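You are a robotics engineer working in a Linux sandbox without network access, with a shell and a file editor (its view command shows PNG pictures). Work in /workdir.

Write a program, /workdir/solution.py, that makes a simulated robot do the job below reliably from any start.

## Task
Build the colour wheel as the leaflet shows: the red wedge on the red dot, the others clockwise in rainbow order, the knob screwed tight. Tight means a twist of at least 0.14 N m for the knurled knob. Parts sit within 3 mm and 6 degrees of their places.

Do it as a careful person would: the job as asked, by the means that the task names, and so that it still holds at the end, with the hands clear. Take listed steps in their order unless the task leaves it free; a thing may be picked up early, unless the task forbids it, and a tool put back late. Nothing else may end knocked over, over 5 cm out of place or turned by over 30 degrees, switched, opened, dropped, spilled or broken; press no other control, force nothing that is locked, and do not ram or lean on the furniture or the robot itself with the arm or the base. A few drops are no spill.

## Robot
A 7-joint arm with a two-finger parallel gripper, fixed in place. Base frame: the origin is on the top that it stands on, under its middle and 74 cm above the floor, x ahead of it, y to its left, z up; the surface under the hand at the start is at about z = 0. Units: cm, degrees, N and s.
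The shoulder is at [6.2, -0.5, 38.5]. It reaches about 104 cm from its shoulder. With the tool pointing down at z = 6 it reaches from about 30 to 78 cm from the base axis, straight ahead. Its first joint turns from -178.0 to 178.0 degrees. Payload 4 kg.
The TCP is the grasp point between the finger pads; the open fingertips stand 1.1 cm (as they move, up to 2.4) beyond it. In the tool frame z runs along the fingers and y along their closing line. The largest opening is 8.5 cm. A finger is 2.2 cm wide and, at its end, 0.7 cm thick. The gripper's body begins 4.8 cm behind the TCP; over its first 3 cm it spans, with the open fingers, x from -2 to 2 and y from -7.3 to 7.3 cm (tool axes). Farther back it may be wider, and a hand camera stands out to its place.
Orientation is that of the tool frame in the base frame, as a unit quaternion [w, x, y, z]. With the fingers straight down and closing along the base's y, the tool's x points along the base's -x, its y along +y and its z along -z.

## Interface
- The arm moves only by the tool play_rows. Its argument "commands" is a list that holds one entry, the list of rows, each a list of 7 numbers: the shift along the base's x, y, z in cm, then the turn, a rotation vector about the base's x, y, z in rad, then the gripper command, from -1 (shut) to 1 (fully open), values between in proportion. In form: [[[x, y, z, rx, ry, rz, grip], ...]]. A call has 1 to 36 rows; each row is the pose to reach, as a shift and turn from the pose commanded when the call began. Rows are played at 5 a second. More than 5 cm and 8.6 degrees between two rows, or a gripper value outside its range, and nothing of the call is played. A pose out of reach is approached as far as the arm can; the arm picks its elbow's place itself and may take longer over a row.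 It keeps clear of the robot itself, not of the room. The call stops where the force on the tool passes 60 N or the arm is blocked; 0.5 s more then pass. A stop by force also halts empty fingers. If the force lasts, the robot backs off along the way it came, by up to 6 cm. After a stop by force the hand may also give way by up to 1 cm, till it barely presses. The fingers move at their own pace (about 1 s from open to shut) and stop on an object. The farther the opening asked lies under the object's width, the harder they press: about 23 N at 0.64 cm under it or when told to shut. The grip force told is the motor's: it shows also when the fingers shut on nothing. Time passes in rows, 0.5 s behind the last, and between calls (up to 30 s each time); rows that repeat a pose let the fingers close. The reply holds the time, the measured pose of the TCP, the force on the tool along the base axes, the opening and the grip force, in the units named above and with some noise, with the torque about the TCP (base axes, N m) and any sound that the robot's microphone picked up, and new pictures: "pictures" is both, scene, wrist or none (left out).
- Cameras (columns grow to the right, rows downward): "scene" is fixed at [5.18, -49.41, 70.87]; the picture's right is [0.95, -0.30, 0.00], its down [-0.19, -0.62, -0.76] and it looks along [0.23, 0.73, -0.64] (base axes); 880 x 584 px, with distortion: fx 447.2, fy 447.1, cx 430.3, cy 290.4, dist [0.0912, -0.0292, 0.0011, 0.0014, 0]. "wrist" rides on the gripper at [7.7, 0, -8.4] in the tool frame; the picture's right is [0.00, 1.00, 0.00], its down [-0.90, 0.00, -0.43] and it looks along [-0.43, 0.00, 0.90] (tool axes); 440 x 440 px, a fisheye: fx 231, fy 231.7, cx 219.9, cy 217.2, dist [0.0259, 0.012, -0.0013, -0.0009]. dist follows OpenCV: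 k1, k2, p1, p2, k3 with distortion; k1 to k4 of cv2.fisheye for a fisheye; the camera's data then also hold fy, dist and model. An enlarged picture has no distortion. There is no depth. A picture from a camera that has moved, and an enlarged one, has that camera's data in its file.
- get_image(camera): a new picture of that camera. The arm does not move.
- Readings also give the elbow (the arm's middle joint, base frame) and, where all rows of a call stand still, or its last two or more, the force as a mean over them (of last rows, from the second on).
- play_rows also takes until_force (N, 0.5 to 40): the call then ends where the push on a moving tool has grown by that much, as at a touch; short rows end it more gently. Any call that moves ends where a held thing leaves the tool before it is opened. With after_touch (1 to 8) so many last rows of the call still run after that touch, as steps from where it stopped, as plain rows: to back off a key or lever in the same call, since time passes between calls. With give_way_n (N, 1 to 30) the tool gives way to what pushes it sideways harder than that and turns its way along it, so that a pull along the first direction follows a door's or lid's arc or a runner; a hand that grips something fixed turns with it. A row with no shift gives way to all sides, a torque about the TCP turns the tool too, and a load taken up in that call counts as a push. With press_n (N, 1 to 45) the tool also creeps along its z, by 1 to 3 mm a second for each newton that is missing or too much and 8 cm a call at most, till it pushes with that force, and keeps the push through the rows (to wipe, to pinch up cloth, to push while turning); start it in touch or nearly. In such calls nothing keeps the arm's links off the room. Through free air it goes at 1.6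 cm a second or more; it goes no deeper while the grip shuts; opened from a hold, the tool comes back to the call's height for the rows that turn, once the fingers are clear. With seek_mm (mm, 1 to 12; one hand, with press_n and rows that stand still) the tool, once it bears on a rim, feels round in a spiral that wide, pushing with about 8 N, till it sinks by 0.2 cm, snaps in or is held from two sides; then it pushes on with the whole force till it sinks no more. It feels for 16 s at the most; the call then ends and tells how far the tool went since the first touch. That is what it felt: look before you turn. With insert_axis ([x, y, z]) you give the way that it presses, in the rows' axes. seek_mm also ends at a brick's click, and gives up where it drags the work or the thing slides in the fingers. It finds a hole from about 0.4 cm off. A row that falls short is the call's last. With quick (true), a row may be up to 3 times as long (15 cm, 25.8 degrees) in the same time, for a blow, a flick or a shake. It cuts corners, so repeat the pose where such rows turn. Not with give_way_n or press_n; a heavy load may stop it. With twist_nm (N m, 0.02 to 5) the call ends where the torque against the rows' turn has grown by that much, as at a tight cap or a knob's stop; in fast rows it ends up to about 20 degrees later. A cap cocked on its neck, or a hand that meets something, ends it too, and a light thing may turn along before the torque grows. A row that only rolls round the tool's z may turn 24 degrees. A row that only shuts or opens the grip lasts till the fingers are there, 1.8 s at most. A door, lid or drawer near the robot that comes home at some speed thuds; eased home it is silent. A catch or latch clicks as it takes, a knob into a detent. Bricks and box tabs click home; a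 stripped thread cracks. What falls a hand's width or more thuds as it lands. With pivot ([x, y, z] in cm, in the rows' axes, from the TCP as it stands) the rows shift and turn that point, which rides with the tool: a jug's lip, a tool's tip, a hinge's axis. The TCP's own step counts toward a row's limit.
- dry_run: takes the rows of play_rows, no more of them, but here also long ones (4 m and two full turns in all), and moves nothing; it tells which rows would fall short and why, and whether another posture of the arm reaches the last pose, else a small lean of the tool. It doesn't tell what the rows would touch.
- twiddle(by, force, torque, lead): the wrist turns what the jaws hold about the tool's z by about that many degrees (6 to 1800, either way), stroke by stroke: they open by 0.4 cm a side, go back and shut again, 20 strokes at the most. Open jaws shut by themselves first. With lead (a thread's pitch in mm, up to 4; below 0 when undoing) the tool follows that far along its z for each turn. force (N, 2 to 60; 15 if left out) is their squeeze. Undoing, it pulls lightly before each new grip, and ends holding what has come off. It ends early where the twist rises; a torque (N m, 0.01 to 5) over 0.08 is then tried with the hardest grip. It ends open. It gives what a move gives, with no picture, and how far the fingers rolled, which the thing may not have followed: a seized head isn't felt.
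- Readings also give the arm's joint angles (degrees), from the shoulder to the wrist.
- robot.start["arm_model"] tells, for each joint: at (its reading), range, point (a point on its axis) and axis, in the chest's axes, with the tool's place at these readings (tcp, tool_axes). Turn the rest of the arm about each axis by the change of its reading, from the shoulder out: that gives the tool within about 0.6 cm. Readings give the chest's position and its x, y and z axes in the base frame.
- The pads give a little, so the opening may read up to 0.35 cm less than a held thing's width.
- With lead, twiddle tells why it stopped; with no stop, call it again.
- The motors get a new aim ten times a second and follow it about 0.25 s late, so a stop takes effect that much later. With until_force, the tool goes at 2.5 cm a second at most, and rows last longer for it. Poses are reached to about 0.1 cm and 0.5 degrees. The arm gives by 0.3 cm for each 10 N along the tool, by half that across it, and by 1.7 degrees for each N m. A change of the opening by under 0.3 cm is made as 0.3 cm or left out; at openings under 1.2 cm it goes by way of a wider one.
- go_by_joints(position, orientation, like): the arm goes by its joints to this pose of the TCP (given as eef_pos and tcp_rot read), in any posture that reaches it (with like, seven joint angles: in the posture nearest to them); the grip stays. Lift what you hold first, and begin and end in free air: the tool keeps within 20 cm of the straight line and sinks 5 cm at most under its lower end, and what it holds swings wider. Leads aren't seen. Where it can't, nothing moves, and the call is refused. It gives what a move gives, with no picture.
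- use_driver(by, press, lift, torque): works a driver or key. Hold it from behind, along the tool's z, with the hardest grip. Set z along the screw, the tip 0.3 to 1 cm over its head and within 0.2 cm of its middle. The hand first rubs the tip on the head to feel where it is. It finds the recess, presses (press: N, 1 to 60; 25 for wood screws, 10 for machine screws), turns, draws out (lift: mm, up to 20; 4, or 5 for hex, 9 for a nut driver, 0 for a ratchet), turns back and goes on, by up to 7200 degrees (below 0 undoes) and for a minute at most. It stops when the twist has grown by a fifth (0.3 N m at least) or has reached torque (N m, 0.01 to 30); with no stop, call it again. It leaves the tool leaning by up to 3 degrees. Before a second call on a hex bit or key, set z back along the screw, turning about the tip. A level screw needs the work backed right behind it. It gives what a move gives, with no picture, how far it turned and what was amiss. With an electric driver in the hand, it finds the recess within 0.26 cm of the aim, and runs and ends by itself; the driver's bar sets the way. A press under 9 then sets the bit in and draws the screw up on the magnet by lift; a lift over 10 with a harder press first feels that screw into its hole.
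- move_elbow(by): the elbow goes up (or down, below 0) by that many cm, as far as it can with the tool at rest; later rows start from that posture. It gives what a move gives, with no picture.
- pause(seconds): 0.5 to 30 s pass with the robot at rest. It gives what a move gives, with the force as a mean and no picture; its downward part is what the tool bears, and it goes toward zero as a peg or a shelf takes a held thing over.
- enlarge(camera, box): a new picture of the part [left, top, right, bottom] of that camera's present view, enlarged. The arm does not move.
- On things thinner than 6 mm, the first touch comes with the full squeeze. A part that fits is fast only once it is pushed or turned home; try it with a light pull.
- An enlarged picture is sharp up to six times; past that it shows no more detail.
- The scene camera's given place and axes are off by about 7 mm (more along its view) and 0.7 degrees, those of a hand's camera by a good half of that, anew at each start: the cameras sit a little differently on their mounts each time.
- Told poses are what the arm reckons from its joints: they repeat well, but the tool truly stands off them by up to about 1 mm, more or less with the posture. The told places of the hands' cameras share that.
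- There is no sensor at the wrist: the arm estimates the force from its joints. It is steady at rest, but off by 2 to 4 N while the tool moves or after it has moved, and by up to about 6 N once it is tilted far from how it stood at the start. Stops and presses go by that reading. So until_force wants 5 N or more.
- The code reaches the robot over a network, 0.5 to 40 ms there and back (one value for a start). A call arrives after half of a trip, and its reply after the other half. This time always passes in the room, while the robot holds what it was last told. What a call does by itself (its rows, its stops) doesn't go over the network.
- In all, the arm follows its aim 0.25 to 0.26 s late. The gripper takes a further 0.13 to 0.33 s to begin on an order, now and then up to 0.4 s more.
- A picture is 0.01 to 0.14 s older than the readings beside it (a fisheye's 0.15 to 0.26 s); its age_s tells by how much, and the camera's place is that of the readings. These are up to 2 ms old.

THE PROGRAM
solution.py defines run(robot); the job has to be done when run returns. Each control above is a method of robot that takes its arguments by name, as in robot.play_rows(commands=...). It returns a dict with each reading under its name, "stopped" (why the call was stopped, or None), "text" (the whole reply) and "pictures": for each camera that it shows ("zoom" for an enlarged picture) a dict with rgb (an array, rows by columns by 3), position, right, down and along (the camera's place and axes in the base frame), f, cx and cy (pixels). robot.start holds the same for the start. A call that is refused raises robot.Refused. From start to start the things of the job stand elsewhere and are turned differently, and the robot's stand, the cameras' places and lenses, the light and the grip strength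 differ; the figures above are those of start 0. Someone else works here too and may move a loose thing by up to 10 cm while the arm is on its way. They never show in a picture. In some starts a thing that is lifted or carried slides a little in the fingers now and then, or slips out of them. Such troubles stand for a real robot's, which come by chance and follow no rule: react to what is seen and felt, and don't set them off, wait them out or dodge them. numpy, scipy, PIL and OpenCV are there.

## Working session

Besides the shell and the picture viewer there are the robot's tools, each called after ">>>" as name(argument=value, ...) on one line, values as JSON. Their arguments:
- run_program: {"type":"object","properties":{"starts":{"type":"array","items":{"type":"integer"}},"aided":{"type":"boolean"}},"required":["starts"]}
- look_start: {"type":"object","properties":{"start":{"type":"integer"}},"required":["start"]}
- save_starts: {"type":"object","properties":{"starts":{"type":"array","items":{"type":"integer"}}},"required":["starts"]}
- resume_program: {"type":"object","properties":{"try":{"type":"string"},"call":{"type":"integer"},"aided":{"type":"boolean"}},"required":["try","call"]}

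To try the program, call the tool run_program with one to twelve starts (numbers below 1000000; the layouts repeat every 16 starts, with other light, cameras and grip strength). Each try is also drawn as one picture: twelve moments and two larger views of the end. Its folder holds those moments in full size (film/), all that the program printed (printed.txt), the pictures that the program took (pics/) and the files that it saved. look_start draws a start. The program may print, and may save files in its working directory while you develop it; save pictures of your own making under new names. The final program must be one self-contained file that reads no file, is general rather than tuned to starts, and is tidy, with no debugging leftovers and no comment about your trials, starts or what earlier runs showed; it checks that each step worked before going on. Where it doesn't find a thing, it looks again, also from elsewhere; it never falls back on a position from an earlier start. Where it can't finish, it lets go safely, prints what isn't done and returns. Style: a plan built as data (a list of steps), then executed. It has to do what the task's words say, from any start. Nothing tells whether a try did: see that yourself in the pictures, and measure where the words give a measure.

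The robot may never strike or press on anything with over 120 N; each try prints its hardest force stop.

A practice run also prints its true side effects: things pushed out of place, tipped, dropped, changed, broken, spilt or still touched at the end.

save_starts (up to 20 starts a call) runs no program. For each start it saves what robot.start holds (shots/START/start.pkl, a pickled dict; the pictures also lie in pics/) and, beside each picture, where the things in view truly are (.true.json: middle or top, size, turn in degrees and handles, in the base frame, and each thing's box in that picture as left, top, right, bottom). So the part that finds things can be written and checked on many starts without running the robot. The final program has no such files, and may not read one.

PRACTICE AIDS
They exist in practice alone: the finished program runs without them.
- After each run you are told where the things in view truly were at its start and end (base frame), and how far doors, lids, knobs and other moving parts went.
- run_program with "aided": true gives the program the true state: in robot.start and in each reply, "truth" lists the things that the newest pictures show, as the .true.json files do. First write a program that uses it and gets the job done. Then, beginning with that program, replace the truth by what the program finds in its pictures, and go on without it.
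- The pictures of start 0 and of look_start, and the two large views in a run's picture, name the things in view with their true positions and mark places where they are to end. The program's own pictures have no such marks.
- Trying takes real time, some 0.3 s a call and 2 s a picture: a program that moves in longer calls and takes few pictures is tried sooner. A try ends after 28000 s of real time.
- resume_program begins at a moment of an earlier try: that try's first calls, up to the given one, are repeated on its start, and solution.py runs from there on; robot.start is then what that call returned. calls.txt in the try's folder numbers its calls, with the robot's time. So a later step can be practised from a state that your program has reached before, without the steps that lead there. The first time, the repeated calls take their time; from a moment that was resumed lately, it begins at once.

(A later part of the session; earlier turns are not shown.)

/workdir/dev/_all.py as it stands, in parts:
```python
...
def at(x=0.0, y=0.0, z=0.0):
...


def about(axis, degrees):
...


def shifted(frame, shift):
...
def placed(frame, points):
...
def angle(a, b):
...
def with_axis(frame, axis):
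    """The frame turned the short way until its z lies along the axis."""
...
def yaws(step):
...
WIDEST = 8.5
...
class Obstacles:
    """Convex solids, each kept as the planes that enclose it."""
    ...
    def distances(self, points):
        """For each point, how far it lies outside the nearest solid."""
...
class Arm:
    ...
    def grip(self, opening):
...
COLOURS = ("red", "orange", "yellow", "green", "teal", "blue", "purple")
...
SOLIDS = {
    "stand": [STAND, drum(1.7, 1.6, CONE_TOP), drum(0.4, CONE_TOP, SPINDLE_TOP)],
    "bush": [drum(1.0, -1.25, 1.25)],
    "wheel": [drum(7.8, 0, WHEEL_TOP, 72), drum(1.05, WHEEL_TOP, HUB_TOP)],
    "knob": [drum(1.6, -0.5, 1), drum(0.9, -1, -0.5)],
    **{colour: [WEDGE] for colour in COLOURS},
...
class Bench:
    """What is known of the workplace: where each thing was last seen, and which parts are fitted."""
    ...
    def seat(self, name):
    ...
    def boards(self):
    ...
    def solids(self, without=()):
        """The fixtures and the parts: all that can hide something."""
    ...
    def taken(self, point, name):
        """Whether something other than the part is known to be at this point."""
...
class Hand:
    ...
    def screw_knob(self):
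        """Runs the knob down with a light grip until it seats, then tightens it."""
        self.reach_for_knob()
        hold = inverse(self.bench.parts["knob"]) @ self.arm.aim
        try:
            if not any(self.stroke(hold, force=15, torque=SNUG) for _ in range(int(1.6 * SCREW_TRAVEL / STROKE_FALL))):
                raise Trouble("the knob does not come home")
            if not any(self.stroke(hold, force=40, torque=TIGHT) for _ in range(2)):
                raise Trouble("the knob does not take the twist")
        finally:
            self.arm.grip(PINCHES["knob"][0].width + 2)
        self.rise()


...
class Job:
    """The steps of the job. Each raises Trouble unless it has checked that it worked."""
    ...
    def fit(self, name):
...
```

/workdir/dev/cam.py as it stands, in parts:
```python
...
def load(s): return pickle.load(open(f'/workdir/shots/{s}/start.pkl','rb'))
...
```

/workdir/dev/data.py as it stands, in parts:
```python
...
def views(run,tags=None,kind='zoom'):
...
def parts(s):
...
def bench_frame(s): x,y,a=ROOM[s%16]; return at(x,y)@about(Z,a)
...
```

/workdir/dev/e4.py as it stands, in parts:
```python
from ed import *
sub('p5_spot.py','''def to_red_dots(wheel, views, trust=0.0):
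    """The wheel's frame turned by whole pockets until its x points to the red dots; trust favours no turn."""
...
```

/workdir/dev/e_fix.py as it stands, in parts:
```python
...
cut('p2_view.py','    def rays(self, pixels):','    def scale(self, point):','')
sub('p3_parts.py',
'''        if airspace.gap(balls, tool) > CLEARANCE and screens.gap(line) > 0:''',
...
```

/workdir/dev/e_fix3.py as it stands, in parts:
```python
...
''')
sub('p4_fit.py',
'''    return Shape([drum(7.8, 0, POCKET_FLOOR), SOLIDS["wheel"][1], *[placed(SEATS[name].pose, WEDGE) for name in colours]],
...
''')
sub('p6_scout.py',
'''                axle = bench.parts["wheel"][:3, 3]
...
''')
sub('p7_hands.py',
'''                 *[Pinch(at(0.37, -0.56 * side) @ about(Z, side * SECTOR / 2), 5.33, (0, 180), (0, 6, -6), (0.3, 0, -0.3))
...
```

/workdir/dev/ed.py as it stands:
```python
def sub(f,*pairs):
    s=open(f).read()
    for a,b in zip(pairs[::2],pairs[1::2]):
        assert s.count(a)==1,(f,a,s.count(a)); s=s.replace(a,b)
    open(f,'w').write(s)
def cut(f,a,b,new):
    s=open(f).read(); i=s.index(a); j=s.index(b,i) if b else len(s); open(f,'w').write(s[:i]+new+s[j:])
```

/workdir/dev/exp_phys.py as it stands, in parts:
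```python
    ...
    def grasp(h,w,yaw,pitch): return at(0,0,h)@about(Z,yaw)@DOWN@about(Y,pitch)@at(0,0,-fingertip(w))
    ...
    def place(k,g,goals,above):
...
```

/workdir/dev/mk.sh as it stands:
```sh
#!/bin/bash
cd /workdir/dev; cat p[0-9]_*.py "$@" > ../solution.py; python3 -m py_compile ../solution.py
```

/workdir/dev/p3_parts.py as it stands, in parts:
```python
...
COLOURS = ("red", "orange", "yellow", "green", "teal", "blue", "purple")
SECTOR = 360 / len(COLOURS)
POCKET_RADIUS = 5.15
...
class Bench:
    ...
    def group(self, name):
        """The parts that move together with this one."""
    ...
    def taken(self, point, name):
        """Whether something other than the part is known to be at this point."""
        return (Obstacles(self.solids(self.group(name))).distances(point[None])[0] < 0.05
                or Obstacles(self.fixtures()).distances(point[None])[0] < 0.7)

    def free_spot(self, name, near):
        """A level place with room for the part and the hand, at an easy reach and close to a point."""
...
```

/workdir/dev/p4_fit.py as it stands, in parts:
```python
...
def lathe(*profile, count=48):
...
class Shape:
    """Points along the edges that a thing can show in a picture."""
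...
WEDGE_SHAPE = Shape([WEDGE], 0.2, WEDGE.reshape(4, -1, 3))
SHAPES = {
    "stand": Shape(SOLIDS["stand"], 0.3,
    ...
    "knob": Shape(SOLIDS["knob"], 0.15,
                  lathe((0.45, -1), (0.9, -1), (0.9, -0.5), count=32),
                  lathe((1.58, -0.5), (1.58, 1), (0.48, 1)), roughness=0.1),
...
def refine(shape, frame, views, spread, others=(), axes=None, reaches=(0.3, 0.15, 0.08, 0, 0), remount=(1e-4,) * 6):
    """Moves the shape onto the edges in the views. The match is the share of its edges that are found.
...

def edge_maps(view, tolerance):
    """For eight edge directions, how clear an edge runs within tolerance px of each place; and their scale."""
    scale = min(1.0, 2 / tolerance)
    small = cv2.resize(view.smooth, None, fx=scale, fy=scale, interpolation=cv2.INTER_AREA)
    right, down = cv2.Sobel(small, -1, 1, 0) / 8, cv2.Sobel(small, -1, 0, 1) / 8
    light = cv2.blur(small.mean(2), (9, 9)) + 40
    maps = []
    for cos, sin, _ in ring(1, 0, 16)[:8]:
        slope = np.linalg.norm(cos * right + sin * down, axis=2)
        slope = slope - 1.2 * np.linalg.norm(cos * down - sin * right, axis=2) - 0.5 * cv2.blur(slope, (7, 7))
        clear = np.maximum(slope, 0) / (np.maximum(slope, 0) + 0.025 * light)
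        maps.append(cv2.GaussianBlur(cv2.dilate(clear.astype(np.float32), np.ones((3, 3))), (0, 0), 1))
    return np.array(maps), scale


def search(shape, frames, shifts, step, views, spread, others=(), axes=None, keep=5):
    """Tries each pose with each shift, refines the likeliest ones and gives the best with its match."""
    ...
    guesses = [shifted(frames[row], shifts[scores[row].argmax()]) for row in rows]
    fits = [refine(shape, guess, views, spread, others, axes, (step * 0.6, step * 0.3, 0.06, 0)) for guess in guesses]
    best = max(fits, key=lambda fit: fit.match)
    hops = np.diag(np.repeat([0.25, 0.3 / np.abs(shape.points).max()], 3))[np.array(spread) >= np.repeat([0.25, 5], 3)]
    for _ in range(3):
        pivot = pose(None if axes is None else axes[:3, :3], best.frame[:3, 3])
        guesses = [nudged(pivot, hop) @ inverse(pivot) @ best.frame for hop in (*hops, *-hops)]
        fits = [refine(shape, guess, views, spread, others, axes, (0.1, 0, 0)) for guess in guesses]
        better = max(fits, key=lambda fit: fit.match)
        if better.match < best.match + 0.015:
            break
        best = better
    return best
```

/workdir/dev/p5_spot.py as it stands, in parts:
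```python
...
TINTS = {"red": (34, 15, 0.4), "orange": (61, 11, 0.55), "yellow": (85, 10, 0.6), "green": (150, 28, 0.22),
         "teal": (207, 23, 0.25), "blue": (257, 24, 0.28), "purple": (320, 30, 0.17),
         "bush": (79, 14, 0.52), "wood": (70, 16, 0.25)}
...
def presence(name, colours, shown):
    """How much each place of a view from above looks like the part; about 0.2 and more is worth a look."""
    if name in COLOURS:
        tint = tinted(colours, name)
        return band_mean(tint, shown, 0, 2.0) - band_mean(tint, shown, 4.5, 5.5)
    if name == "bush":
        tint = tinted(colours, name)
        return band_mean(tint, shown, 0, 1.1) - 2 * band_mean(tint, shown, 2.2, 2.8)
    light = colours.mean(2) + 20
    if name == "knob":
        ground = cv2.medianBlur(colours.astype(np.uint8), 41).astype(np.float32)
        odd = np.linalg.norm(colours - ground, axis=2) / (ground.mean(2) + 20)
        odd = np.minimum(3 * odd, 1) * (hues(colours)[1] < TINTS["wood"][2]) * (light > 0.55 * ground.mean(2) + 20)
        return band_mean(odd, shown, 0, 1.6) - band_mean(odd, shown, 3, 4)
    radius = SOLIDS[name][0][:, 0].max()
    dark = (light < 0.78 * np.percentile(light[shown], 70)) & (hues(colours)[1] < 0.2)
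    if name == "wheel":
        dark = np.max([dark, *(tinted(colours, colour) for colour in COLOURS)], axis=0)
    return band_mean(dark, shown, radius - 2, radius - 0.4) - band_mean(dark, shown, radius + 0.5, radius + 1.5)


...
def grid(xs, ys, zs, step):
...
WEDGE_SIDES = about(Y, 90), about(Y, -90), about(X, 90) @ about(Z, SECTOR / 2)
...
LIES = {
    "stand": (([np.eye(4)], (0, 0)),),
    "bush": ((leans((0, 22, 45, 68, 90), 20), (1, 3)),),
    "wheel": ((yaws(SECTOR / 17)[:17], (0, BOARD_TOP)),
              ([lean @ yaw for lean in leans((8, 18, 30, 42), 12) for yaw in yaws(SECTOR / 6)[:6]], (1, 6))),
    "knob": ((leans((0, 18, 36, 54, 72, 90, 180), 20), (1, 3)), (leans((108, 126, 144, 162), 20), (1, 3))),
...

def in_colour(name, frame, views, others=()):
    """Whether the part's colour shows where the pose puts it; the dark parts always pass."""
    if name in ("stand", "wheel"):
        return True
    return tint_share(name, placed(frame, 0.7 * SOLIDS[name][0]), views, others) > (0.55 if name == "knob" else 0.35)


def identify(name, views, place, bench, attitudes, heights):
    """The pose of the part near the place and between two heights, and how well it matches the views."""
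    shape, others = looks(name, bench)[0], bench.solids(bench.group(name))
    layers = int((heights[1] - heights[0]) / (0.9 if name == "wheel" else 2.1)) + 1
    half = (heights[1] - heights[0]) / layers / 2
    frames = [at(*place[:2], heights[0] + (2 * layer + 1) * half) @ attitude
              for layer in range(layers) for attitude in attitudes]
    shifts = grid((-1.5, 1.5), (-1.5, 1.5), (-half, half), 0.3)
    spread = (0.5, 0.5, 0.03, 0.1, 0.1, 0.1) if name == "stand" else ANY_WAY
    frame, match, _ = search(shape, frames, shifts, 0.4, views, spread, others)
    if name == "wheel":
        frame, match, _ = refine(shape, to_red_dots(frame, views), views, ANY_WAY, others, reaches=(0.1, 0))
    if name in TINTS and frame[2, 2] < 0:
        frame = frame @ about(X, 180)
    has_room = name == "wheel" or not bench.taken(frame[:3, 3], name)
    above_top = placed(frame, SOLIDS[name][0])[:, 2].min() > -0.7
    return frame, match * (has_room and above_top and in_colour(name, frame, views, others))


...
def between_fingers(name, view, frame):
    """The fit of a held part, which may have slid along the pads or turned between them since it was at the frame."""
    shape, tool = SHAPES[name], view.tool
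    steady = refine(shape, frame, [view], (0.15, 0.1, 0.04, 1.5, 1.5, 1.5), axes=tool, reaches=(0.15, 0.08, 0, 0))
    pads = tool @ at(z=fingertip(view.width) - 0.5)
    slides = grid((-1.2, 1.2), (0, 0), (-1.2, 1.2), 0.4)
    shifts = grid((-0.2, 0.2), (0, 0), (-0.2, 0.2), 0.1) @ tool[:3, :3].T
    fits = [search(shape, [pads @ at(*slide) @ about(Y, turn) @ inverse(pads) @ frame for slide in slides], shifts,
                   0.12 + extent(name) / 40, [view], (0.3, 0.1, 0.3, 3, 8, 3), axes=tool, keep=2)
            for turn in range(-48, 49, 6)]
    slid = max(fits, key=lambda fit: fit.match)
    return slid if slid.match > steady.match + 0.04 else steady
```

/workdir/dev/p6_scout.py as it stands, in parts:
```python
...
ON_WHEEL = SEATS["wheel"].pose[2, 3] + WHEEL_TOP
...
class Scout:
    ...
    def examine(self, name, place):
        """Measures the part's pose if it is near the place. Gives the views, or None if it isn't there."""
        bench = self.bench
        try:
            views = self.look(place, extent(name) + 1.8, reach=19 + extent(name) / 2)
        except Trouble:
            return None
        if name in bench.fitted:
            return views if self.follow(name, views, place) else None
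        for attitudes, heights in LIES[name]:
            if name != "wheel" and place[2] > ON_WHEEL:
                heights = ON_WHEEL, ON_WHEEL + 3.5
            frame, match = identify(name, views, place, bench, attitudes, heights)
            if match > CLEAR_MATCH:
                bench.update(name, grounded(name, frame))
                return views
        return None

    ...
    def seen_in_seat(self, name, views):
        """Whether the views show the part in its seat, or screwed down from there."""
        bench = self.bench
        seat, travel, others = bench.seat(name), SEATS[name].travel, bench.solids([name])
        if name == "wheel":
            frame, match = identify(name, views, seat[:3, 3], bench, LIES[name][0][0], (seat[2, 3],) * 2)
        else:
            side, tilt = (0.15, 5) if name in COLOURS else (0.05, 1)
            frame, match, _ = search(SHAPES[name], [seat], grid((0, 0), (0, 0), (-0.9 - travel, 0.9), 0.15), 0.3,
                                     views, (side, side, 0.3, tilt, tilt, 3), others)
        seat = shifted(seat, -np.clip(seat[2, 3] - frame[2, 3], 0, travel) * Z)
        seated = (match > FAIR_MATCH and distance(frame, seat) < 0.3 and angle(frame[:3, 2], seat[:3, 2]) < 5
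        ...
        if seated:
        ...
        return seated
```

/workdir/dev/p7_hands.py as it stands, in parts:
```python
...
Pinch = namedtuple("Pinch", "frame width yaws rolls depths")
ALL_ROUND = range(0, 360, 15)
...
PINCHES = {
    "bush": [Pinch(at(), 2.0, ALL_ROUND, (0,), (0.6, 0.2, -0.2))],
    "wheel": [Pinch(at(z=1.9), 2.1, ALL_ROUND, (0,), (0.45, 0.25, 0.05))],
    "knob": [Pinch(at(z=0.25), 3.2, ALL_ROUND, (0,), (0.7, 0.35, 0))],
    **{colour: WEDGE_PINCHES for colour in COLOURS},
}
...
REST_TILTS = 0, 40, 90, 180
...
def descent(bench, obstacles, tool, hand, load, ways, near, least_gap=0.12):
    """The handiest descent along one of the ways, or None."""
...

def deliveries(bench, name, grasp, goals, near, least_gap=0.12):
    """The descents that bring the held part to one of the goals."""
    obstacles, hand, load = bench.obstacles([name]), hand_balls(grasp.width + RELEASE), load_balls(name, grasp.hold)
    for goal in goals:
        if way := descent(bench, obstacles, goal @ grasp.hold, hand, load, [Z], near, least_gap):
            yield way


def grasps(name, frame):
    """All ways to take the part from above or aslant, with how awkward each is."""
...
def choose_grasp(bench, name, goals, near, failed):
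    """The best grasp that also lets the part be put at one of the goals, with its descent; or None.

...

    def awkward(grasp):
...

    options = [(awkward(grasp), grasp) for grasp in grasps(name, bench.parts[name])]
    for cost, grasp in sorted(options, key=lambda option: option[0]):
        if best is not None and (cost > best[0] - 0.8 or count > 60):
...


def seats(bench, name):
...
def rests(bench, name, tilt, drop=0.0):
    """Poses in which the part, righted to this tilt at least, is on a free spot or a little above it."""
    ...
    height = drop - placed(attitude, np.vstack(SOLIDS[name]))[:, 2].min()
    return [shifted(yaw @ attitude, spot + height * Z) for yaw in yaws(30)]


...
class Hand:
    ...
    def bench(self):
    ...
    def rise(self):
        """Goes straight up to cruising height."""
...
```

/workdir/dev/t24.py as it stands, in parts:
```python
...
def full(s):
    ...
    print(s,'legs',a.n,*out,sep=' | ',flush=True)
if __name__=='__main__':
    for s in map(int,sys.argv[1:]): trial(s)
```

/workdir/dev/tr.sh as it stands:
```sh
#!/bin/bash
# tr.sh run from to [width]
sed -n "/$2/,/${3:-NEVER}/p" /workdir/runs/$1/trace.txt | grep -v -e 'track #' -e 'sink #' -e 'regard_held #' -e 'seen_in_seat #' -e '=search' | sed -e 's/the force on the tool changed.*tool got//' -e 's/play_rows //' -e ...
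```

```bash
cd /workdir/dev; cat > e_fix4.py <<'E'
from ed import *
sub('p5_spot.py',
'''def in_colour(name''','''def to_collar(knob, views, others):
    """The knob's frame, turned end over end if the views show its collar on the other side of its head."""

    def shown(frame):
        return refine(COLLAR, frame, views, (0.05, 0.05, 0.05, 1, 1, 1), others, reaches=(0.06, 0)).match

    flipped = knob @ at(z=0.5) @ about(X, 180)
    return flipped if shown(flipped) > max(0.22, shown(knob)) else knob


def in_colour(name''',
'''    if name in TINTS and frame[2, 2] < 0:
''','''    if name == "knob":
        frame = to_collar(frame, views, others)
    if name in TINTS and frame[2, 2] < 0:
''',
'''not bench.taken(frame[:3, 3], name)
''','''not bench.taken(placed(frame, 0.7 * X), name)
''')
sub('p4_fit.py',
'''SHAPES = {''','''COLLAR = Shape(SOLIDS["knob"], 0.06, lathe((0.9, -1), (0.9, -0.5), count=32))
SHAPES = {''',
'lathe((0.45, -1), (0.9, -1)','lathe((0.5, -1), (0.9, -1)')
sub('p7_hands.py',
'''    return [shifted(yaw @ attitude, spot + height * Z) for yaw in yaws(30)]''',
'''    rolls = yaws(30 if name == "knob" and tilt else 360)
    return [shifted(yaw @ attitude @ roll, spot + height * Z) for yaw, roll in product(yaws(30), rolls)]''',
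'''    for goal in goals:
        if way := descent(bench, obstacles, goal @ grasp.hold, hand, load, [Z], near, least_gap):
''','''    for tool in np.array(goals) @ grasp.hold:
        if tool[2, 2] < 0.1 and (way := descent(bench, obstacles, tool, hand, load, [Z], near, least_gap)):
''')
sub('p6_scout.py',
'''            frame, match, _ = search(SHAPES[name], [seat], grid((0, 0), (0, 0), (-0.9 - travel, 0.9), 0.15), 0.3,
                                     views, (side, side, 0.3, tilt, tilt, 3), others)
''','''            spread, shifts = (side, side, 0.3, tilt, tilt, 3), grid((0, 0), (0, 0), (-0.9 - travel, 0.9), 0.15)
            nearest = refine(SHAPES[name], seat, views, spread, others, reaches=(0.15, 0.08, 0, 0))
            frame, match, _ = better(nearest, search(SHAPES[name], [seat], shifts, 0.3, views, spread, others))
''')
sub('p4_fit.py','''def edge_maps(''','''def better(expected, other):
    """The expected fit, unless the other one matches clearly better."""
    return other if other.match > expected.match + 0.04 else expected


def edge_maps(''',
'''        better = max(fits, key=lambda fit: fit.match)
        if better.match < best.match + 0.015:
            break
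        best = better
''','''        hopped = max(fits, key=lambda fit: fit.match)
        if hopped.match < best.match + 0.015:
            break
        best = hopped
''')
sub('p5_spot.py','''    slid = max(fits, key=lambda fit: fit.match)
    return slid if slid.match > steady.match + 0.04 else steady
''','''    return better(steady, max(fits, key=lambda fit: fit.match))
''')
E
python3 e_fix4.py; cat > t30.py <<'E'
# righting an upside-down knob, offline
from t24 import *
def trial(s,rng):
    b=Bench(bench_frame(s)); P=full(s); b.parts={'stand':at(*P['stand'][0][:2,3])}
    for n in ('bush','wheel',*COLOURS): b.parts[n]=b.seat(n); b.fitted.append(n)
    while 1:
        p=placed(b.frame,[rng.uniform(-62,5),rng.uniform(-22,10),0]); bo=Obstacles(b.boards()).distances(p[None]+.6*Z)[0]
        if Obstacles(b.solids()).distances(p[None]+Z)[0]>2 and (bo>1.6 or bo<-0.5): break
    b.parts['knob']=at(*p[:2],1+1.2*(bo<0))@about(Z,rng.uniform(0,360))@about(X,179.5)
    q=np.array([0,30,0,100,0,50,0.]); out=[f'{s} {p[:2]} r{np.hypot(p[0]-6,p[1]):.0f}']
    for k in range(4):
        c=time.time(); plan=choose_grasp(b,'knob',seats(b,'knob'),q,[])
        if plan: out.append(f'fit c{plan[0].cost:.1f} {time.time()-c:.0f}s'); break
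        for tilt in REST_TILTS:
            if plan:=choose_grasp(b,'knob',rests(b,'knob',tilt),q,[]): break
        if not plan: out.append('NONE'); break
        g,w=plan; out.append(f'tilt{tilt} c{g.cost:.1f}+{w.cost:.1f} pick{angle(w.tool[:3,2],-Z):.0f} {time.time()-c:.0f}s'); c=time.time()
        for tilt,drop in product(REST_TILTS,(0,.5,1.2)):
            if d:=min(deliveries(b,'knob',g,rests(b,'knob',tilt,drop),q),key=lambda w:w.cost,default=None): break
        b.parts['knob']=d.tool@inverse(g.hold); out.append(f'down t{tilt} d{drop} tool{angle(d.tool[:3,2],-Z):.0f} y{d.tool[2,1]:.2f} c{d.cost:.1f} {time.time()-c:.0f}s')
    print(*out,sep=' | ',flush=True)
rng=np.random.default_rng(int(sys.argv[1]))
for s in map(int,sys.argv[2:]): trial(s,rng)
E
(timeout 500 python3 t30.py 0 0 1 2 3 4 5 6 7 > a.txt &) ; sleep 2; timeout 500 python3 t30.py 1 8 9 10 11 12 13 14 15; sleep 20; cat a.txt
```

```text
8 [ 71.14 -40.26] r77 | NONE
9 [ 52.44 -36.39] r59 | NONE
10 [ 38.98 -10.78] r35 | NONE
11 [19.6  27.98] r31 | NONE
12 [66.96 34.63] r70 | NONE
13 [33.91 68.23] r74 | NONE
14 [33.09 16.37] r32 | NONE
15 [54.7  33.34] r59 | NONE
0 [40.11 13.82] r37 | NONE
1 [60.35 29.31] r62 | NONE
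2 [  9.99 -53.86] r54 | NONE
3 [ 37.52 -10.97] r33 | NONE
4 [59.55 26.33] r60 | NONE
5 [73.47 29.03] r73 | NONE
6 [ 39.13 -19.34] r38 | NONE
7 [14.22 54.74] r55 | NONE
```

```bash
cd /workdir/dev; cat > e_fix5.py <<'E'
from ed import *
sub('p7_hands.py',
'''    "knob": [Pinch(at(z=0.25), 3.2, ALL_ROUND, (0,), (0.7, 0.35, 0))],
''','''    "knob": [Pinch(at(z=0.25), 3.2, ALL_ROUND, (0,), (0.7, 0.35, 0)),
             Pinch(at(z=-0.4) @ about(X, 180), 3.2, ALL_ROUND, (0,), (0.65, 0.35))],
''')
E
python3 e_fix5.py; python3 -c "import data"; (timeout 500 python3 t30.py 0 0 1 2 3 4 5 6 7 > a.txt &) ; sleep 2; timeout 500 python3 t30.py 1 8 9 10 11 12 13 14 15; sleep 20; cat a.txt
```

```text
8 [ 71.14 -40.26] r77 | tilt90 c3.1+1.2 pick28 15s | down t90 d0 tool62 y0.00 c1.8 0s | fit c7.0 0s
9 [ 52.44 -36.39] r59 | tilt90 c3.1+0.7 pick28 34s | down t90 d0 tool62 y0.00 c1.9 0s | fit c6.5 0s
10 [ 38.98 -10.78] r35 | tilt90 c3.1+0.7 pick28 56s | down t90 d0 tool62 y0.00 c1.9 0s | fit c6.5 0s
11 [19.6  27.98] r31 | tilt90 c3.1+0.7 pick28 57s | down t90 d0 tool62 y0.00 c8.7 0s | fit c6.5 0s
12 [66.96 34.63] r70 | tilt90 c3.1+1.0 pick28 36s | down t90 d0 tool62 y-0.00 c2.1 0s | fit c6.5 0s
13 [33.91 68.23] r74 | tilt90 c3.2+1.1 pick29 23s | down t90 d0 tool62 y-0.00 c2.5 0s | fit c7.0 0s
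14 [33.09 16.37] r32 | tilt90 c3.1+0.7 pick28 70s | down t90 d0 tool62 y-0.00 c2.8 0s | fit c9.0 1s
15 [54.7  33.34] r59 | tilt90 c3.1+0.8 pick28 46s | down t90 d0 tool62 y0.00 c1.5 0s | fit c7.0 0s
0 [40.11 13.82] r37 | tilt90 c7.5+1.0 pick45 14s | down t90 d0 tool47 y0.26 c2.9 0s | fit c7.0 1s
1 [60.35 29.31] r62 | tilt90 c2.1+0.7 pick21 45s | down t90 d0 tool69 y0.00 c1.5 0s | fit c7.0 0s
2 [  9.99 -53.86] r54 | tilt90 c3.1+1.1 pick28 53s | down t90 d0 tool62 y0.00 c1.3 0s | fit c6.5 0s
3 [ 37.52 -10.97] r33 | tilt90 c3.1+1.4 pick28 73s | down t90 d0 tool62 y0.00 c2.4 0s | fit c6.5 0s
4 [59.55 26.33] r60 | tilt90 c3.1+0.7 pick28 45s | down t90 d0 tool62 y-0.00 c1.3 0s | fit c6.5 0s
5 [73.47 29.03] r73 | tilt90 c3.1+1.1 pick28 24s | down t90 d0 tool62 y-0.00 c1.8 0s | fit c6.5 0s
6 [ 39.13 -19.34] r38 | tilt90 c3.1+2.2 pick28 68s | down t90 d0 tool62 y0.00 c2.9 0s | fit c9.0 1s
```

```bash
cd /workdir/dev; cat > e_fix6.py <<'E'
from ed import *
sub('p7_hands.py',
'''    for tool in np.array(goals) @ grasp.hold:
        if tool[2, 2] < 0.1 and (way := descent(bench, obstacles, tool, hand, load, [Z], near, least_gap)):
''','''    for tool in from_aloft(goals, grasp):
        if way := descent(bench, obstacles, tool, hand, load, [Z], near, least_gap):
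''',
'''def deliveries(''','''def from_aloft(goals, grasp):
    """The tool's poses with the held part at the goals, as far as the hand does not point upward there."""
    return [tool for tool in np.array(goals) @ grasp.hold if tool[2, 2] < 0.1]


def deliveries(''',
'''    options = [(awkward(grasp), grasp) for grasp in grasps(name, bench.parts[name])]
''','''    options = [(awkward(grasp), grasp) for grasp in grasps(name, bench.parts[name]) if from_aloft(goals, grasp)]
''')
E
python3 e_fix6.py; timeout 200 python3 t30.py 1 8 9 10; cat > mkres.py <<'E'
# mkres.py RUN VIEW 'goal words' : harness that takes up the job from a logged state
import sys,pickle,glob
import numpy as np
l=pickle.load(open(f'/workdir/runs/{sys.argv[1]}/views.pkl','rb'))[int(sys.argv[2])]
A=lambda a:f'np.array({np.round(a,5).tolist()})'
D=lambda d:'{'+','.join(f'{k!r}:{A(v)}' for k,v in d.items())+'}'
open('res.py','w').write(f'''
_ji2=Job.__init__
def _init2(s,r):
    _ji2(s,r); b=s.scout.bench=Bench({A(l["frame"])}); b.parts={D(l["parts"])}; b.props={D(l["props"])}; b.fitted={l["fitted"]}
    s.scout.eyes.mounting={A(l["mounting"])}; s.disturbed=True; s.arm.opening=-1; s.arm.grip(WIDEST); s.hand.rise()
Job.__init__=_init2
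PLAN=PLAN[next(i for i,s in enumerate(PLAN) if {sys.argv[3]!r} in s.goal):]
{"PLAN=PLAN[:"+sys.argv[4]+"]" if len(sys.argv)>4 else ""}
''')
E
python3 mkres.py 022_start106 89 'put the knob'; ./mk.sh dbg.py res.py
```

```text
8 [ 71.14 -40.26] r77 | tilt90 c3.1+1.2 pick28 5s | down t90 d0 tool62 y0.00 c1.8 0s | fit c7.0 0s
9 [ 52.44 -36.39] r59 | tilt90 c3.1+0.7 pick28 13s | down t90 d0 tool62 y0.00 c1.9 0s | fit c6.5 0s
10 [ 38.98 -10.78] r35 | tilt90 c3.1+0.7 pick28 19s | down t90 d0 tool62 y0.00 c1.9 0s | fit c6.5 0s
```

>>> resume_program(try="022_start106", call=379, aided=true)

```text
start 106: the program ran to its end; ended at 786 s after 6 calls; force stops 0; side effects: none; picture: runs/023_start106/film.png
truly, at the start (base frame, cm): spindle stand middle [39.4, -25.8, 4.6], turned 151.0 degrees; brass bush middle [64.0, -15.5, 1.3], turned 6.0 degrees; pocket wheel middle [66.8, -35.7, 2.5], turned 75.0 degrees; red wedge middle [6.3, -36.4, 2.2], turned -172.0 degrees; orange wedge middle [24.9, -27.8, 2.2], turned -18.0 degrees; yellow wedge middle [13.8, -40.7, 2.2], turned -176.0 degrees; green wedge middle [13.8, -23.1, 2.2], turned 175.0 degrees; teal wedge middle [21.7, -39.5, 2.2], turned -24.0 degrees; blue wedge middle [6.3, -27.4, 2.2], turned 171.0 degrees; purple wedge middle [13.8, -31.9, 2.2], turned -177.0 degrees; knurled knob middle [62.6, -21.4, 2.2], turned -135.0 degrees; wheel board middle [63.8, -31.9, 0.6], turned -180.0 degrees; colour wheel leaflet middle [39.8, -58.5, 13.3], turned -180.0 degrees
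truly, at the end (base frame, cm): spindle stand middle [39.4, -25.8, 4.6], turned 151.0 degrees; pocket wheel middle [39.4, -25.8, 6.8], turned 124.0 degrees; red wedge middle [35.2, -28.6, 6.9], turned 124.0 degrees; orange wedge middle [34.6, -24.2, 6.9], turned 72.0 degrees; yellow wedge middle [37.6, -21.1, 6.9], turned 21.0 degrees; green wedge middle [42.0, -21.3, 6.9], turned -30.0 degrees; teal wedge middle [44.6, -25.1, 6.9], turned -82.0 degrees; blue wedge middle [43.2, -29.3, 6.9], turned -134.0 degrees; purple wedge middle [39.1, -31.0, 6.9], turned 175.0 degrees; knurled knob middle [52.3, -20.3, 1.0], turned -65.0 degrees; wheel board middle [63.8, -31.9, 0.6], turned -180.0 degrees; wedge board middle [13.8, -32.0, 0.6], turned -180.0 degrees; colour wheel leaflet middle [39.8, -58.5, 13.3], turned -180.0 degrees
f'({time.process_time()-c:.0f}s)' if time.process_time()-c>3 else '')
                     ~~~~~^^^^^^^^^^
  File "solution.py", line 1841, in <lambda>
    _wrap(G,'refine',None,lambda r,s,f,v,*a,**k:(f"m{r.match:.2f} {r.remount[:3]} {np.degrees(r.remount[3:])}" if 'remount' in k else k.get('reaches')==(0.15,0.08,0,0) and f"steady m{r.match:.2f} d{(r.frame[:3,3]-f[:3,3])@k['axes'][:3,:3]} r{np.degrees(turn_between(f,r.frame))@k['axes'][:3,:3]}"))
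                                                                                                                                                                                                                              ~^^^^^^^^
KeyError: 'axes'
```

```bash
cd /workdir/dev; python3 - <<'E'
from ed import *
sub('dbg.py',"k.get('reaches')==(0.15,0.08,0,0) and f\"steady","'axes' in k and f\"steady")
E
./mk.sh dbg.py res.py
```

```text
(no output)
```

>>> resume_program(try="022_start106", call=379, aided=true)

```text
start 106: the program ran to its end; ended at 1239 s after 139 calls; force stops 0; side effects: none; picture: runs/024_start106/film.png
truly, at the start (base frame, cm): spindle stand middle [39.4, -25.8, 4.6], turned 151.0 degrees; brass bush middle [64.0, -15.5, 1.3], turned 6.0 degrees; pocket wheel middle [66.8, -35.7, 2.5], turned 75.0 degrees; red wedge middle [6.3, -36.4, 2.2], turned -172.0 degrees; orange wedge middle [24.9, -27.8, 2.2], turned -18.0 degrees; yellow wedge middle [13.8, -40.7, 2.2], turned -176.0 degrees; green wedge middle [13.8, -23.1, 2.2], turned 175.0 degrees; teal wedge middle [21.7, -39.5, 2.2], turned -24.0 degrees; blue wedge middle [6.3, -27.4, 2.2], turned 171.0 degrees; purple wedge middle [13.8, -31.9, 2.2], turned -177.0 degrees; knurled knob middle [62.6, -21.4, 2.2], turned -135.0 degrees; wheel board middle [63.8, -31.9, 0.6], turned -180.0 degrees; colour wheel leaflet middle [39.8, -58.5, 13.3], turned -180.0 degrees
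truly, at the end (base frame, cm): spindle stand middle [39.4, -25.8, 4.6], turned 150.0 degrees; pocket wheel middle [39.4, -25.8, 6.8], turned 123.0 degrees; red wedge middle [35.2, -28.6, 6.9], turned 123.0 degrees; orange wedge middle [34.6, -24.1, 6.9], turned 72.0 degrees; yellow wedge middle [37.6, -21.0, 6.9], turned 20.0 degrees; green wedge middle [42.1, -21.3, 6.9], turned -31.0 degrees; teal wedge middle [44.6, -25.1, 6.9], turned -83.0 degrees; blue wedge middle [43.2, -29.3, 6.9], turned -134.0 degrees; purple wedge middle [39.0, -30.9, 6.9], turned 174.0 degrees; knurled knob middle [39.4, -25.8, 9.2], turned 141.0 degrees; wedge board middle [13.8, -32.0, 0.6], turned -180.0 degrees; wheel board middle [63.8, -31.9, 0.6], turned -180.0 degrees; colour wheel leaflet middle [39.8, -58.5, 13.3], turned -180.0 degrees
The colour wheel is built and its knob is tight.
```

```bash
cd /workdir/dev; ./tr.sh 024_start106 'STEP put the knob' NEVER 170
```

```text
   780  STEP put the knob on the spindle #2
   780  examine #2 wheel [ 39.43 -25.71   5.56]
   782   ['stopped', 'text', '1.86 times; it has an f, cx and cy of its own', 'truth', 'pictures']
   786   =identify wheel v[0, 1] m0.67 [ 39.4  -25.75   5.55] t0.3 y-146.1 err[-0.    0.06  0.05] T0 dy-0.1 
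   786   =track [ 39.4  -25.75   5.56] t0.3 y-146.1 err[-0.    0.06  0.06] T0 dy-0.1 
   786  =seen_in_seat False err[-12.9   -5.43   8.91] T180 dy0.0 
   786  overlook #6 [ 62.64 -21.27   2.2 ]
   795  =identify knob v[2, 3] m0.56 [ 52.21 -20.08   1.44] t159.8 y3.3 err[-0.09  0.22  0.44] T180 dy0.0 
   795  =identify knob v[2, 3] m0.29 [ 41.85 -16.77   1.25] t81.8 y-22.0 err[-10.45   3.53   0.25] T180 dy0.0 
   795  =identify knob v[2, 3] m0.00 [ 54.35 -31.74   3.18] t75.0 y-1.9 err[  2.05 -11.44   2.18] T180 dy0.0 
   795  examine #10 knob [ 52.21 -20.08   1.49]
   806   =identify knob v[4, 5] m0.62 [ 52.23 -20.24   1.07] t179.9 y2.1 err[-0.07  0.06  0.07] T180 dy0.0 
   806  =choose_grasp knob goals12 z9.9 none 
   806  =choose_grasp knob goals12 z1.0 none 
   806  =choose_grasp knob goals144 z1.4 none 
   806  =choose_grasp knob goals144 z1.6 c3.1+0.6 w3.2 o5.0 pitch152 roll0 tilt28 q[-21.  64.   0.  54.   4.  90.   7.] (5s)
   806  pick #14 knob
   817   =track [ 52.26 -20.17   1.01] t179.9 y2.1 err[-0.04  0.13  0.01] T180 dy0.0 
   833  =pick w3.17 
   833  set_down #25 knob
   859  examine #32 knob [ 53.88 -14.01   1.61]
   872   =identify knob v[7, 8] m0.53 [ 54.17 -13.69   1.71] t90.2 y33.9 err[-0.03  0.11  0.21] T90 dy0.0 
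   872  =choose_grasp knob goals12 z9.9 c6.5+0.6 w3.2 o5.0 pitch55 roll0 tilt35 q[-27.  65.   0.  55. -17.  91. -24.] 
   872  pick #38 knob
   878   =track [ 54.21 -13.67   1.57] t90.2 y33.9 err[0.01 0.13 0.07] T90 dy0.0 
   894  =pick w3.08 
   905   =refine steady m0.70 d[-0.08 -0.04 -0.02] r[-0.09  0.67 -0.15] 
   905  =regard_held [ 39.41 -25.6   12.87] t0.9 y-26.4 err[ 0.01  0.2  -0.03] T0 dy0.0 (3s)
   905  =track [ 39.45 -25.66   5.51] t0.2 y-146.3 err[0.05 0.14 0.01] T0 dy-0.3 
   918   #63 {uf6} -> stopped in row 10:  | p [ 39.28 -24.48  11.17] F [3.0, -0.6, -1.3] w 3.08 q [  4.  60.   3. 129. -83. -54. -10.]  {}
   918  =sink True short[-0.05 -0.05  0.18] 
   923  =seen_in_seat True err[ 0.05  0.15 -0.04] T0 dy0.0 
   923  STEP screw the knob tight #67
   931  =track [ 39.34 -25.64   5.53] t0.0 y-146.5 err[-0.06  0.16  0.03] T0 dy0.5 
   949  #80 twiddle {'by': 90, 'lead': 1.25, 'force': 15, 'torque': 0.12} ->  | p [ 39.34 -25.69  11.8 ] F [0.4, -0.9, -1.3] w 4.73 q [-25.  41.  18. 112. -24.  30.   4.]
   992  #88 twiddle {'by': 90, 'lead': 1.25, 'force': 15, 'torque': 0.12} ->  | p [ 39.43 -25.75  11.7 ] F [-0.1, 0.0, 1.3] w 4.73 q [-30.  41.  12. 111. -16.  30.  -3.] 
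  1036  #96 twiddle {'by': 90, 'lead': 1.25, 'force': 15, 'torque': 0.12} ->  | p [ 39.36 -25.72  11.57] F [1.4, -1.3, -0.9] w 4.73 q [-30.  41.  11. 112. -15.  29.  -4.]
  1080  #104 twiddle {'by': 90, 'lead': 1.25, 'force': 15, 'torque': 0.12} ->  | p [ 39.36 -25.7   11.52] F [-0.2, -0.3, -1.3] w 4.73 q [-31.  41.  10. 112. -15.  28.  -5
  1124  #112 twiddle {'by': 90, 'lead': 1.25, 'force': 15, 'torque': 0.12} ->  | p [ 39.38 -25.76  11.39] F [1.3, 0.6, -0.5] w 4.73 q [-31.  41.  10. 111. -14.  29.  -5.]
  1167  #120 twiddle {'by': 90, 'lead': 1.25, 'force': 15, 'torque': 0.12} ->  | p [ 39.37 -25.71  11.2 ] F [1.2, 0.9, -1.2] w 4.73 q [-31.  41.  10. 112. -14.  28.  -6.]
  1206  #126 twiddle {'by': 90, 'lead': 1.25, 'force': 15, 'torque': 0.12} -> the twist at the wrist rose to the torque asked for | p [ 39.39 -25.76  11.16] F [2.3, -1.4,
  1222  #128 twiddle {'by': 90, 'lead': 1.25, 'force': 40, 'torque': 0.22} -> the twist at the wrist rose to the torque asked for | p [ 39.4  -25.71  11.19] F [1.8, 0.2, 
  1225  examine #130 wheel [ 39.34 -25.64   5.53]
  1232   =identify wheel v[14, 15] m0.62 [ 39.42 -25.66   5.56] t0.1 y-146.5 err[0.02 0.14 0.06] T0 dy0.5 
  1232   =track [ 39.42 -25.66   5.56] t0.1 y-146.5 err[0.02 0.14 0.06] T0 dy0.5 
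  1232  =seen_in_seat True err[0.02 0.15 0.71] T0 dy0.0 
  1232  STEP check the wedges again #135
  1232  examine #135 wheel [ 39.42 -25.66   5.56]
  1239   =identify wheel v[16, 17] m0.60 [ 39.4  -25.65   5.53] t0.3 y-146.6 err[-0.    0.15  0.03] T0 dy0.4 
  1239   =track [ 39.4  -25.65   5.53] t0.3 y-146.6 err[-0.    0.15  0.03] T0 dy0.4 
  1239  =seen_in_seat True err[-0.1   0.12  0.04] T0 dy0.4 
  1239  =seen_in_seat True err[-0.1   0.04  0.01] T0 dy-0.0 
  1239  =seen_in_seat True err[-0.01  0.17 -0.  ] T0 dy0.6 
  1239  =seen_in_seat True err[-0.06  0.07  0.01] T0 dy0.1 
  1239  =seen_in_seat True err[-0.1   0.14  0.03] T0 dy0.7 
  1239  =seen_in_seat True err[-0.08  0.09  0.05] T0 dy0.3 
  1239  =seen_in_seat True err[-0.07  0.12  0.05] T0 dy0.9 
  1239  real 276 cpu 32
```

```bash
cd /workdir/dev; cat > e_fix7.py <<'E'
from ed import *
sub('p3_parts.py',
'''        """Whether something other than the part is known to be at this point."""
        return (Obstacles(self.solids(self.group(name))).distances(point[None])[0] < 0.05
''','''        """Whether something that may be mistaken for the part is known to be at this point."""
        unlike = () if name in DARK else DARK
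        return (Obstacles(self.solids([*self.group(name), *unlike])).distances(point[None])[0] < 0.05
''',
'''SECTOR = 360''','''DARK = ("stand", "wheel")
SECTOR = 360''')
sub('p5_spot.py','not bench.taken(placed(frame, 0.7 * X), name)','not bench.taken(frame[:3, 3], name)',
'''    if name in ("stand", "wheel"):
        return True''','''    if name in DARK:
        return True''')
sub('p6_scout.py',
'''        for attitudes, heights in LIES[name]:
            if name != "wheel" and place[2] > ON_WHEEL:
                heights = ON_WHEEL, ON_WHEEL + 3.5
            frame, match = identify(name, views, place, bench, attitudes, heights)
''','''        grounds = (0,) if name in DARK else (ON_WHEEL - 1, ON_WHEEL + 1) if place[2] > ON_WHEEL else (0, 2)
        for ground, (attitudes, heights) in product(grounds, LIES[name]):
            frame, match = identify(name, views, place, bench, attitudes, np.add(heights, ground))
''')
E
python3 e_fix7.py; cat > t31.py <<'E'
# planning for fallen parts, offline
from t24 import *
def state(s,rng,kind):
    name,att,where=kind
    b=Bench(bench_frame(s)); P=full(s); b.parts={n:f for n,(f,t) in P.items() if not t}; b.parts['stand']=at(*P['stand'][0][:2,3])
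    b.parts['wheel']=at(0,0,1.2-b.parts['wheel'][2,3])@b.parts['wheel']
    order=['bush','wheel',*COLOURS,'knob']
    if name=='wedge': name=COLOURS[rng.integers(7)]
    for n in order[:order.index(name)]: b.parts[n]=b.seat(n)@about(Z,rng.uniform(0,360)*(n=='wheel')); b.fitted.append(n)
    home=P[name][0][:3,3] if name in P else b.parts['stand'][:3,3]
    pts=np.vstack(SOLIDS[name]); st=b.parts['stand'][:3,3]
    for _ in range(9999):
        A=about(Z,rng.uniform(0,360))@att@about(X,0.3)
        if where=='wheel': p=st+about(Z,rng.uniform(0,360))[:3,0]*rng.uniform(2.5,6.5)
        else: p=home+rng.random()**2*(st-home)+rng.normal(size=3)*5
        f=shifted(A,[p[0],p[1],0]); f[2,3]=-placed(A,pts)[:,2].min()
        O=Obstacles(b.solids([name])+b.boards())
        for z in ((6.75,7.95) if where=='wheel' else (0,1.2)):
            g=shifted(f,z*Z)
            inner=placed(g,np.vstack([pts*0.98,pts*0.5,[[0,0,0]]]))
            if O.distances(inner).min()>0 and (z==0 or O.distances(np.r_[g[:2,3],z-0.2][None])[0]<0):
                b.parts[name]=g; return b,name
    return None,None
def trial(s,rng,kind):
    b,name=state(s,rng,kind); q=np.array([0,30,0,100,0,50,0.]); out=''
    if b is None: return '?'
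    p=b.parts[name][:3,3].copy(); near=Obstacles(b.solids([name])).distances(placed(b.parts[name],SOLIDS[name][0])).min()
    for k in range(4):
        if choose_grasp(b,name,seats(b,name),q,[]): return str(k)
        for tilt in REST_TILTS:
            if plan:=choose_grasp(b,name,rests(b,name,tilt),q,[]): break
        if not plan: break
        g,w=plan
        for tilt,drop in product(REST_TILTS,(0,.5,1.2)):
            if d:=min(deliveries(b,name,g,rests(b,name,tilt,drop),q),key=lambda w:w.cost,default=None): break
        f=d.tool@inverse(g.hold)
        if angle(f[:3,2],Z)<41: f=with_axis(f,Z)
        f[2,3]-=placed(f,np.vstack(SOLIDS[name]))[:,2].min()-b.free_spot(name,f[:3,3])[2]
        b.parts[name]=f
    return f'[FAIL{k} s{s} {p.round(0)} r{np.hypot(p[0]-6,p[1]):.0f} near{near:.1f} axle{np.linalg.norm((p-b.parts["stand"][:3,3])[:2]):.0f}]'
I=np.eye(4); L=about(X,90); U=about(X,180)
K={'bush up':('bush',I,0),'bush lying':('bush',L,0),'wheel':('wheel',I,0),'wedge flat':('wedge',I,0),'wedge arc':('wedge',WEDGE_SIDES[0],0),'wedge heel':('wedge',WEDGE_SIDES[1],0),'wedge side':('wedge',WEDGE_SIDES[2],0),
 'wedge on wheel':('wedge',I,'wheel'),'knob up':('knob',I,0),'knob lying':('knob',L,0),'knob down':('knob',U,0),'knob up w':('knob',I,'wheel'),'knob lying w':('knob',L,'wheel'),'knob down w':('knob',U,'wheel')}
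if __name__=='__main__':
  rng=np.random.default_rng(int(sys.argv[1]))
  for k in list(K)[int(sys.argv[1])%2::2]:
    c=time.time(); print(k,*[trial(s,rng,K[k]) for s in range(16)],f'{time.time()-c:.0f}s',flush=True)
E
python3 -c "import data"; (timeout 1500 python3 t31.py 0 > a.txt 2>&1 &) ; sleep 2; (timeout 1500 python3 t31.py 1 > b.txt 2>&1 &); sleep 420; cat a.txt b.txt
```

```text
bush up 0 [FAIL0 s1 [-14.  22.   1.] r30 near5.4 axle53] 0 0 0 0 0 0 0 0 0 0 0 0 0 0 14s
wheel 0 0 0 0 0 0 0 0 0 0 0 0 0 0 0 0 14s
wedge arc 1 1 1 1 1 1 1 1 1 1 1 1 1 1 1 1 77s
wedge side 1 1 [FAIL0 s2 [ 52. -75.   2.] r88 near0.2 axle43] 1 0 1 1 0 1 [FAIL0 s9 [ 27. -44.   3.] r48 near0.2 axle25] 0 1 1 0 [FAIL0 s14 [35. 36.  2.] r46 near0.2 axle9] 1 85s
knob up 0 0 0 0 0 0 0 0 0 0 0 0 0 0 0 0 6s
bush lying [FAIL0 s0 [59. 27.  2.] r60 near0.8 axle14] [FAIL0 s1 [ 5. 26.  2.] r26 near2.4 axle34] 0 0 0 0 0 0 0 0 0 0 0 0 0 [FAIL0 s15 [77. 37.  1.] r80 near4.2 axle35] 9s
wedge flat 0 0 0 0 0 0 0 1 0 0 0 0 0 0 0 0 16s
wedge heel 1 1 1 1 [FAIL0 s4 [37. 13.  2.] r34 near0.7 axle8] 1 1 1 1 1 1 1 1 1 1 1 115s
wedge on wheel 0 0 0 0 0 0 0 0 0 0 0 0 0 0 0 0 5s
knob lying 0 0 0 0 0 0 0 0 0 0 [FAIL0 s10 [ 49. -23.   2.] r48 near1.2 axle10] 0 0 0 0 0 6s
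knob up w 0 0 0 0 0 0 0 0 0 0 0 0 0 0 0 0 4s
```

```bash
cd /workdir/dev; sleep 60; tail -n 2 a.txt b.txt; cat > e_fix8.py <<'E'
from ed import *
sub('p7_hands.py',
'''    "bush": [Pinch(at(), 2.0, ALL_ROUND, (0,), (0.6, 0.2, -0.2))],
''','''    "bush": [Pinch(at(), 2.0, ALL_ROUND, (0,), (0.6, 0.2, -0.2)), Pinch(about(X, 90), 2.5, (0, 180), (0,), (0.5, 0))],
''',
'''             Pinch(at(z=-0.4) @ about(X, 180), 3.2, ALL_ROUND, (0,), (0.65, 0.35))],
''','''             Pinch(at(z=-0.4) @ about(X, 180), 3.2, ALL_ROUND, (0,), (0.65, 0.35)),
             *[Pinch(about(X, turn), 2.0, (0, 180), (0,), (0.9, 0.4)) for turn in (90, -90)]],
''')
E
python3 e_fix8.py; python3 -c "import data"; cat > t32.py <<'E'
from t31 import *
rng=np.random.default_rng(int(sys.argv[1]))
for k in sys.argv[3:]:
    c=time.time(); R=[trial(s%16,rng,K[k]) for s in range(int(sys.argv[2]))]
    print(k,{x:R.count(x) for x in '0123?'},*[r for r in R if len(r)>1],f'{time.time()-c:.0f}s',flush=True)
E
(timeout 500 python3 t32.py 5 64 'bush lying' 'knob lying' 'wedge flat' > a.txt 2>&1 &) ; timeout 450 python3 t32.py 6 48 'wedge side' 'knob up' 'bush up'; cat a.txt
```

```text
==> a.txt <==
knob down 1 1 2 1 1 1 1 1 1 1 1 1 1 1 1 1 239s
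knob lying w 0 0 0 0 0 0 0 0 0 0 0 0 0 0 0 0 7s

==> b.txt <==
knob up w 0 0 0 0 0 0 0 0 0 0 0 0 0 0 0 0 4s
knob down w 1 1 1 1 1 1 1 1 1 1 1 1 1 1 1 1 334s
wedge side {'0': 11, '1': 29, '2': 0, '3': 0, '?': 0} [FAIL0 s2 [ 37. -56.   3.] r64 near4.1 axle20] [FAIL0 s6 [53.  1.  2.] r47 near2.9 axle12] [FAIL0 s2 [ 54. -64.   2.] r80 near3.5 axle34] [FAIL0 s5 [50.  8.  2.] r45 near0.7 axle9] [FAIL0 s11 [17.  8.  2.] r14 near4.0 axle37] [FAIL0 s1 [56. 39.  3.] r63 near4.7 axle19] [FAIL0 s6 [43.  4.  2.] r37 near1.9 axle11] [FAIL0 s9 [ 33. -25.   2.] r37 near0.8 axle10] 317s
knob up {'0': 48, '1': 0, '2': 0, '3': 0, '?': 0} 20s
bush up {'0': 47, '1': 0, '2': 0, '3': 0, '?': 0} [FAIL0 s1 [-3. 17.  1.] r19 near4.4 axle44] 30s
bush lying {'0': 56, '1': 3, '2': 0, '3': 0, '?': 0} [FAIL0 s1 [-2. 22.  1.] r23 near5.0 axle42] [FAIL0 s2 [ 16. -13.   1.] r16 near5.4 axle29] [FAIL0 s1 [ 3. 23.  2.] r23 near3.8 axle36] [FAIL0 s2 [13. -3.  1.] r8 near0.5 axle39] [FAIL0 s3 [16. -7.  1.] r12 near4.6 axle30] 71s
knob lying {'0': 59, '1': 5, '2': 0, '3': 0, '?': 0} 87s
wedge flat {'0': 57, '1': 5, '2': 0, '3': 0, '?': 0} [FAIL0 s2 [ 42. -43.   1.] r56 near1.0 axle11] [FAIL0 s7 [42. 43.  1.] r57 near0.3 axle10] 114s
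```

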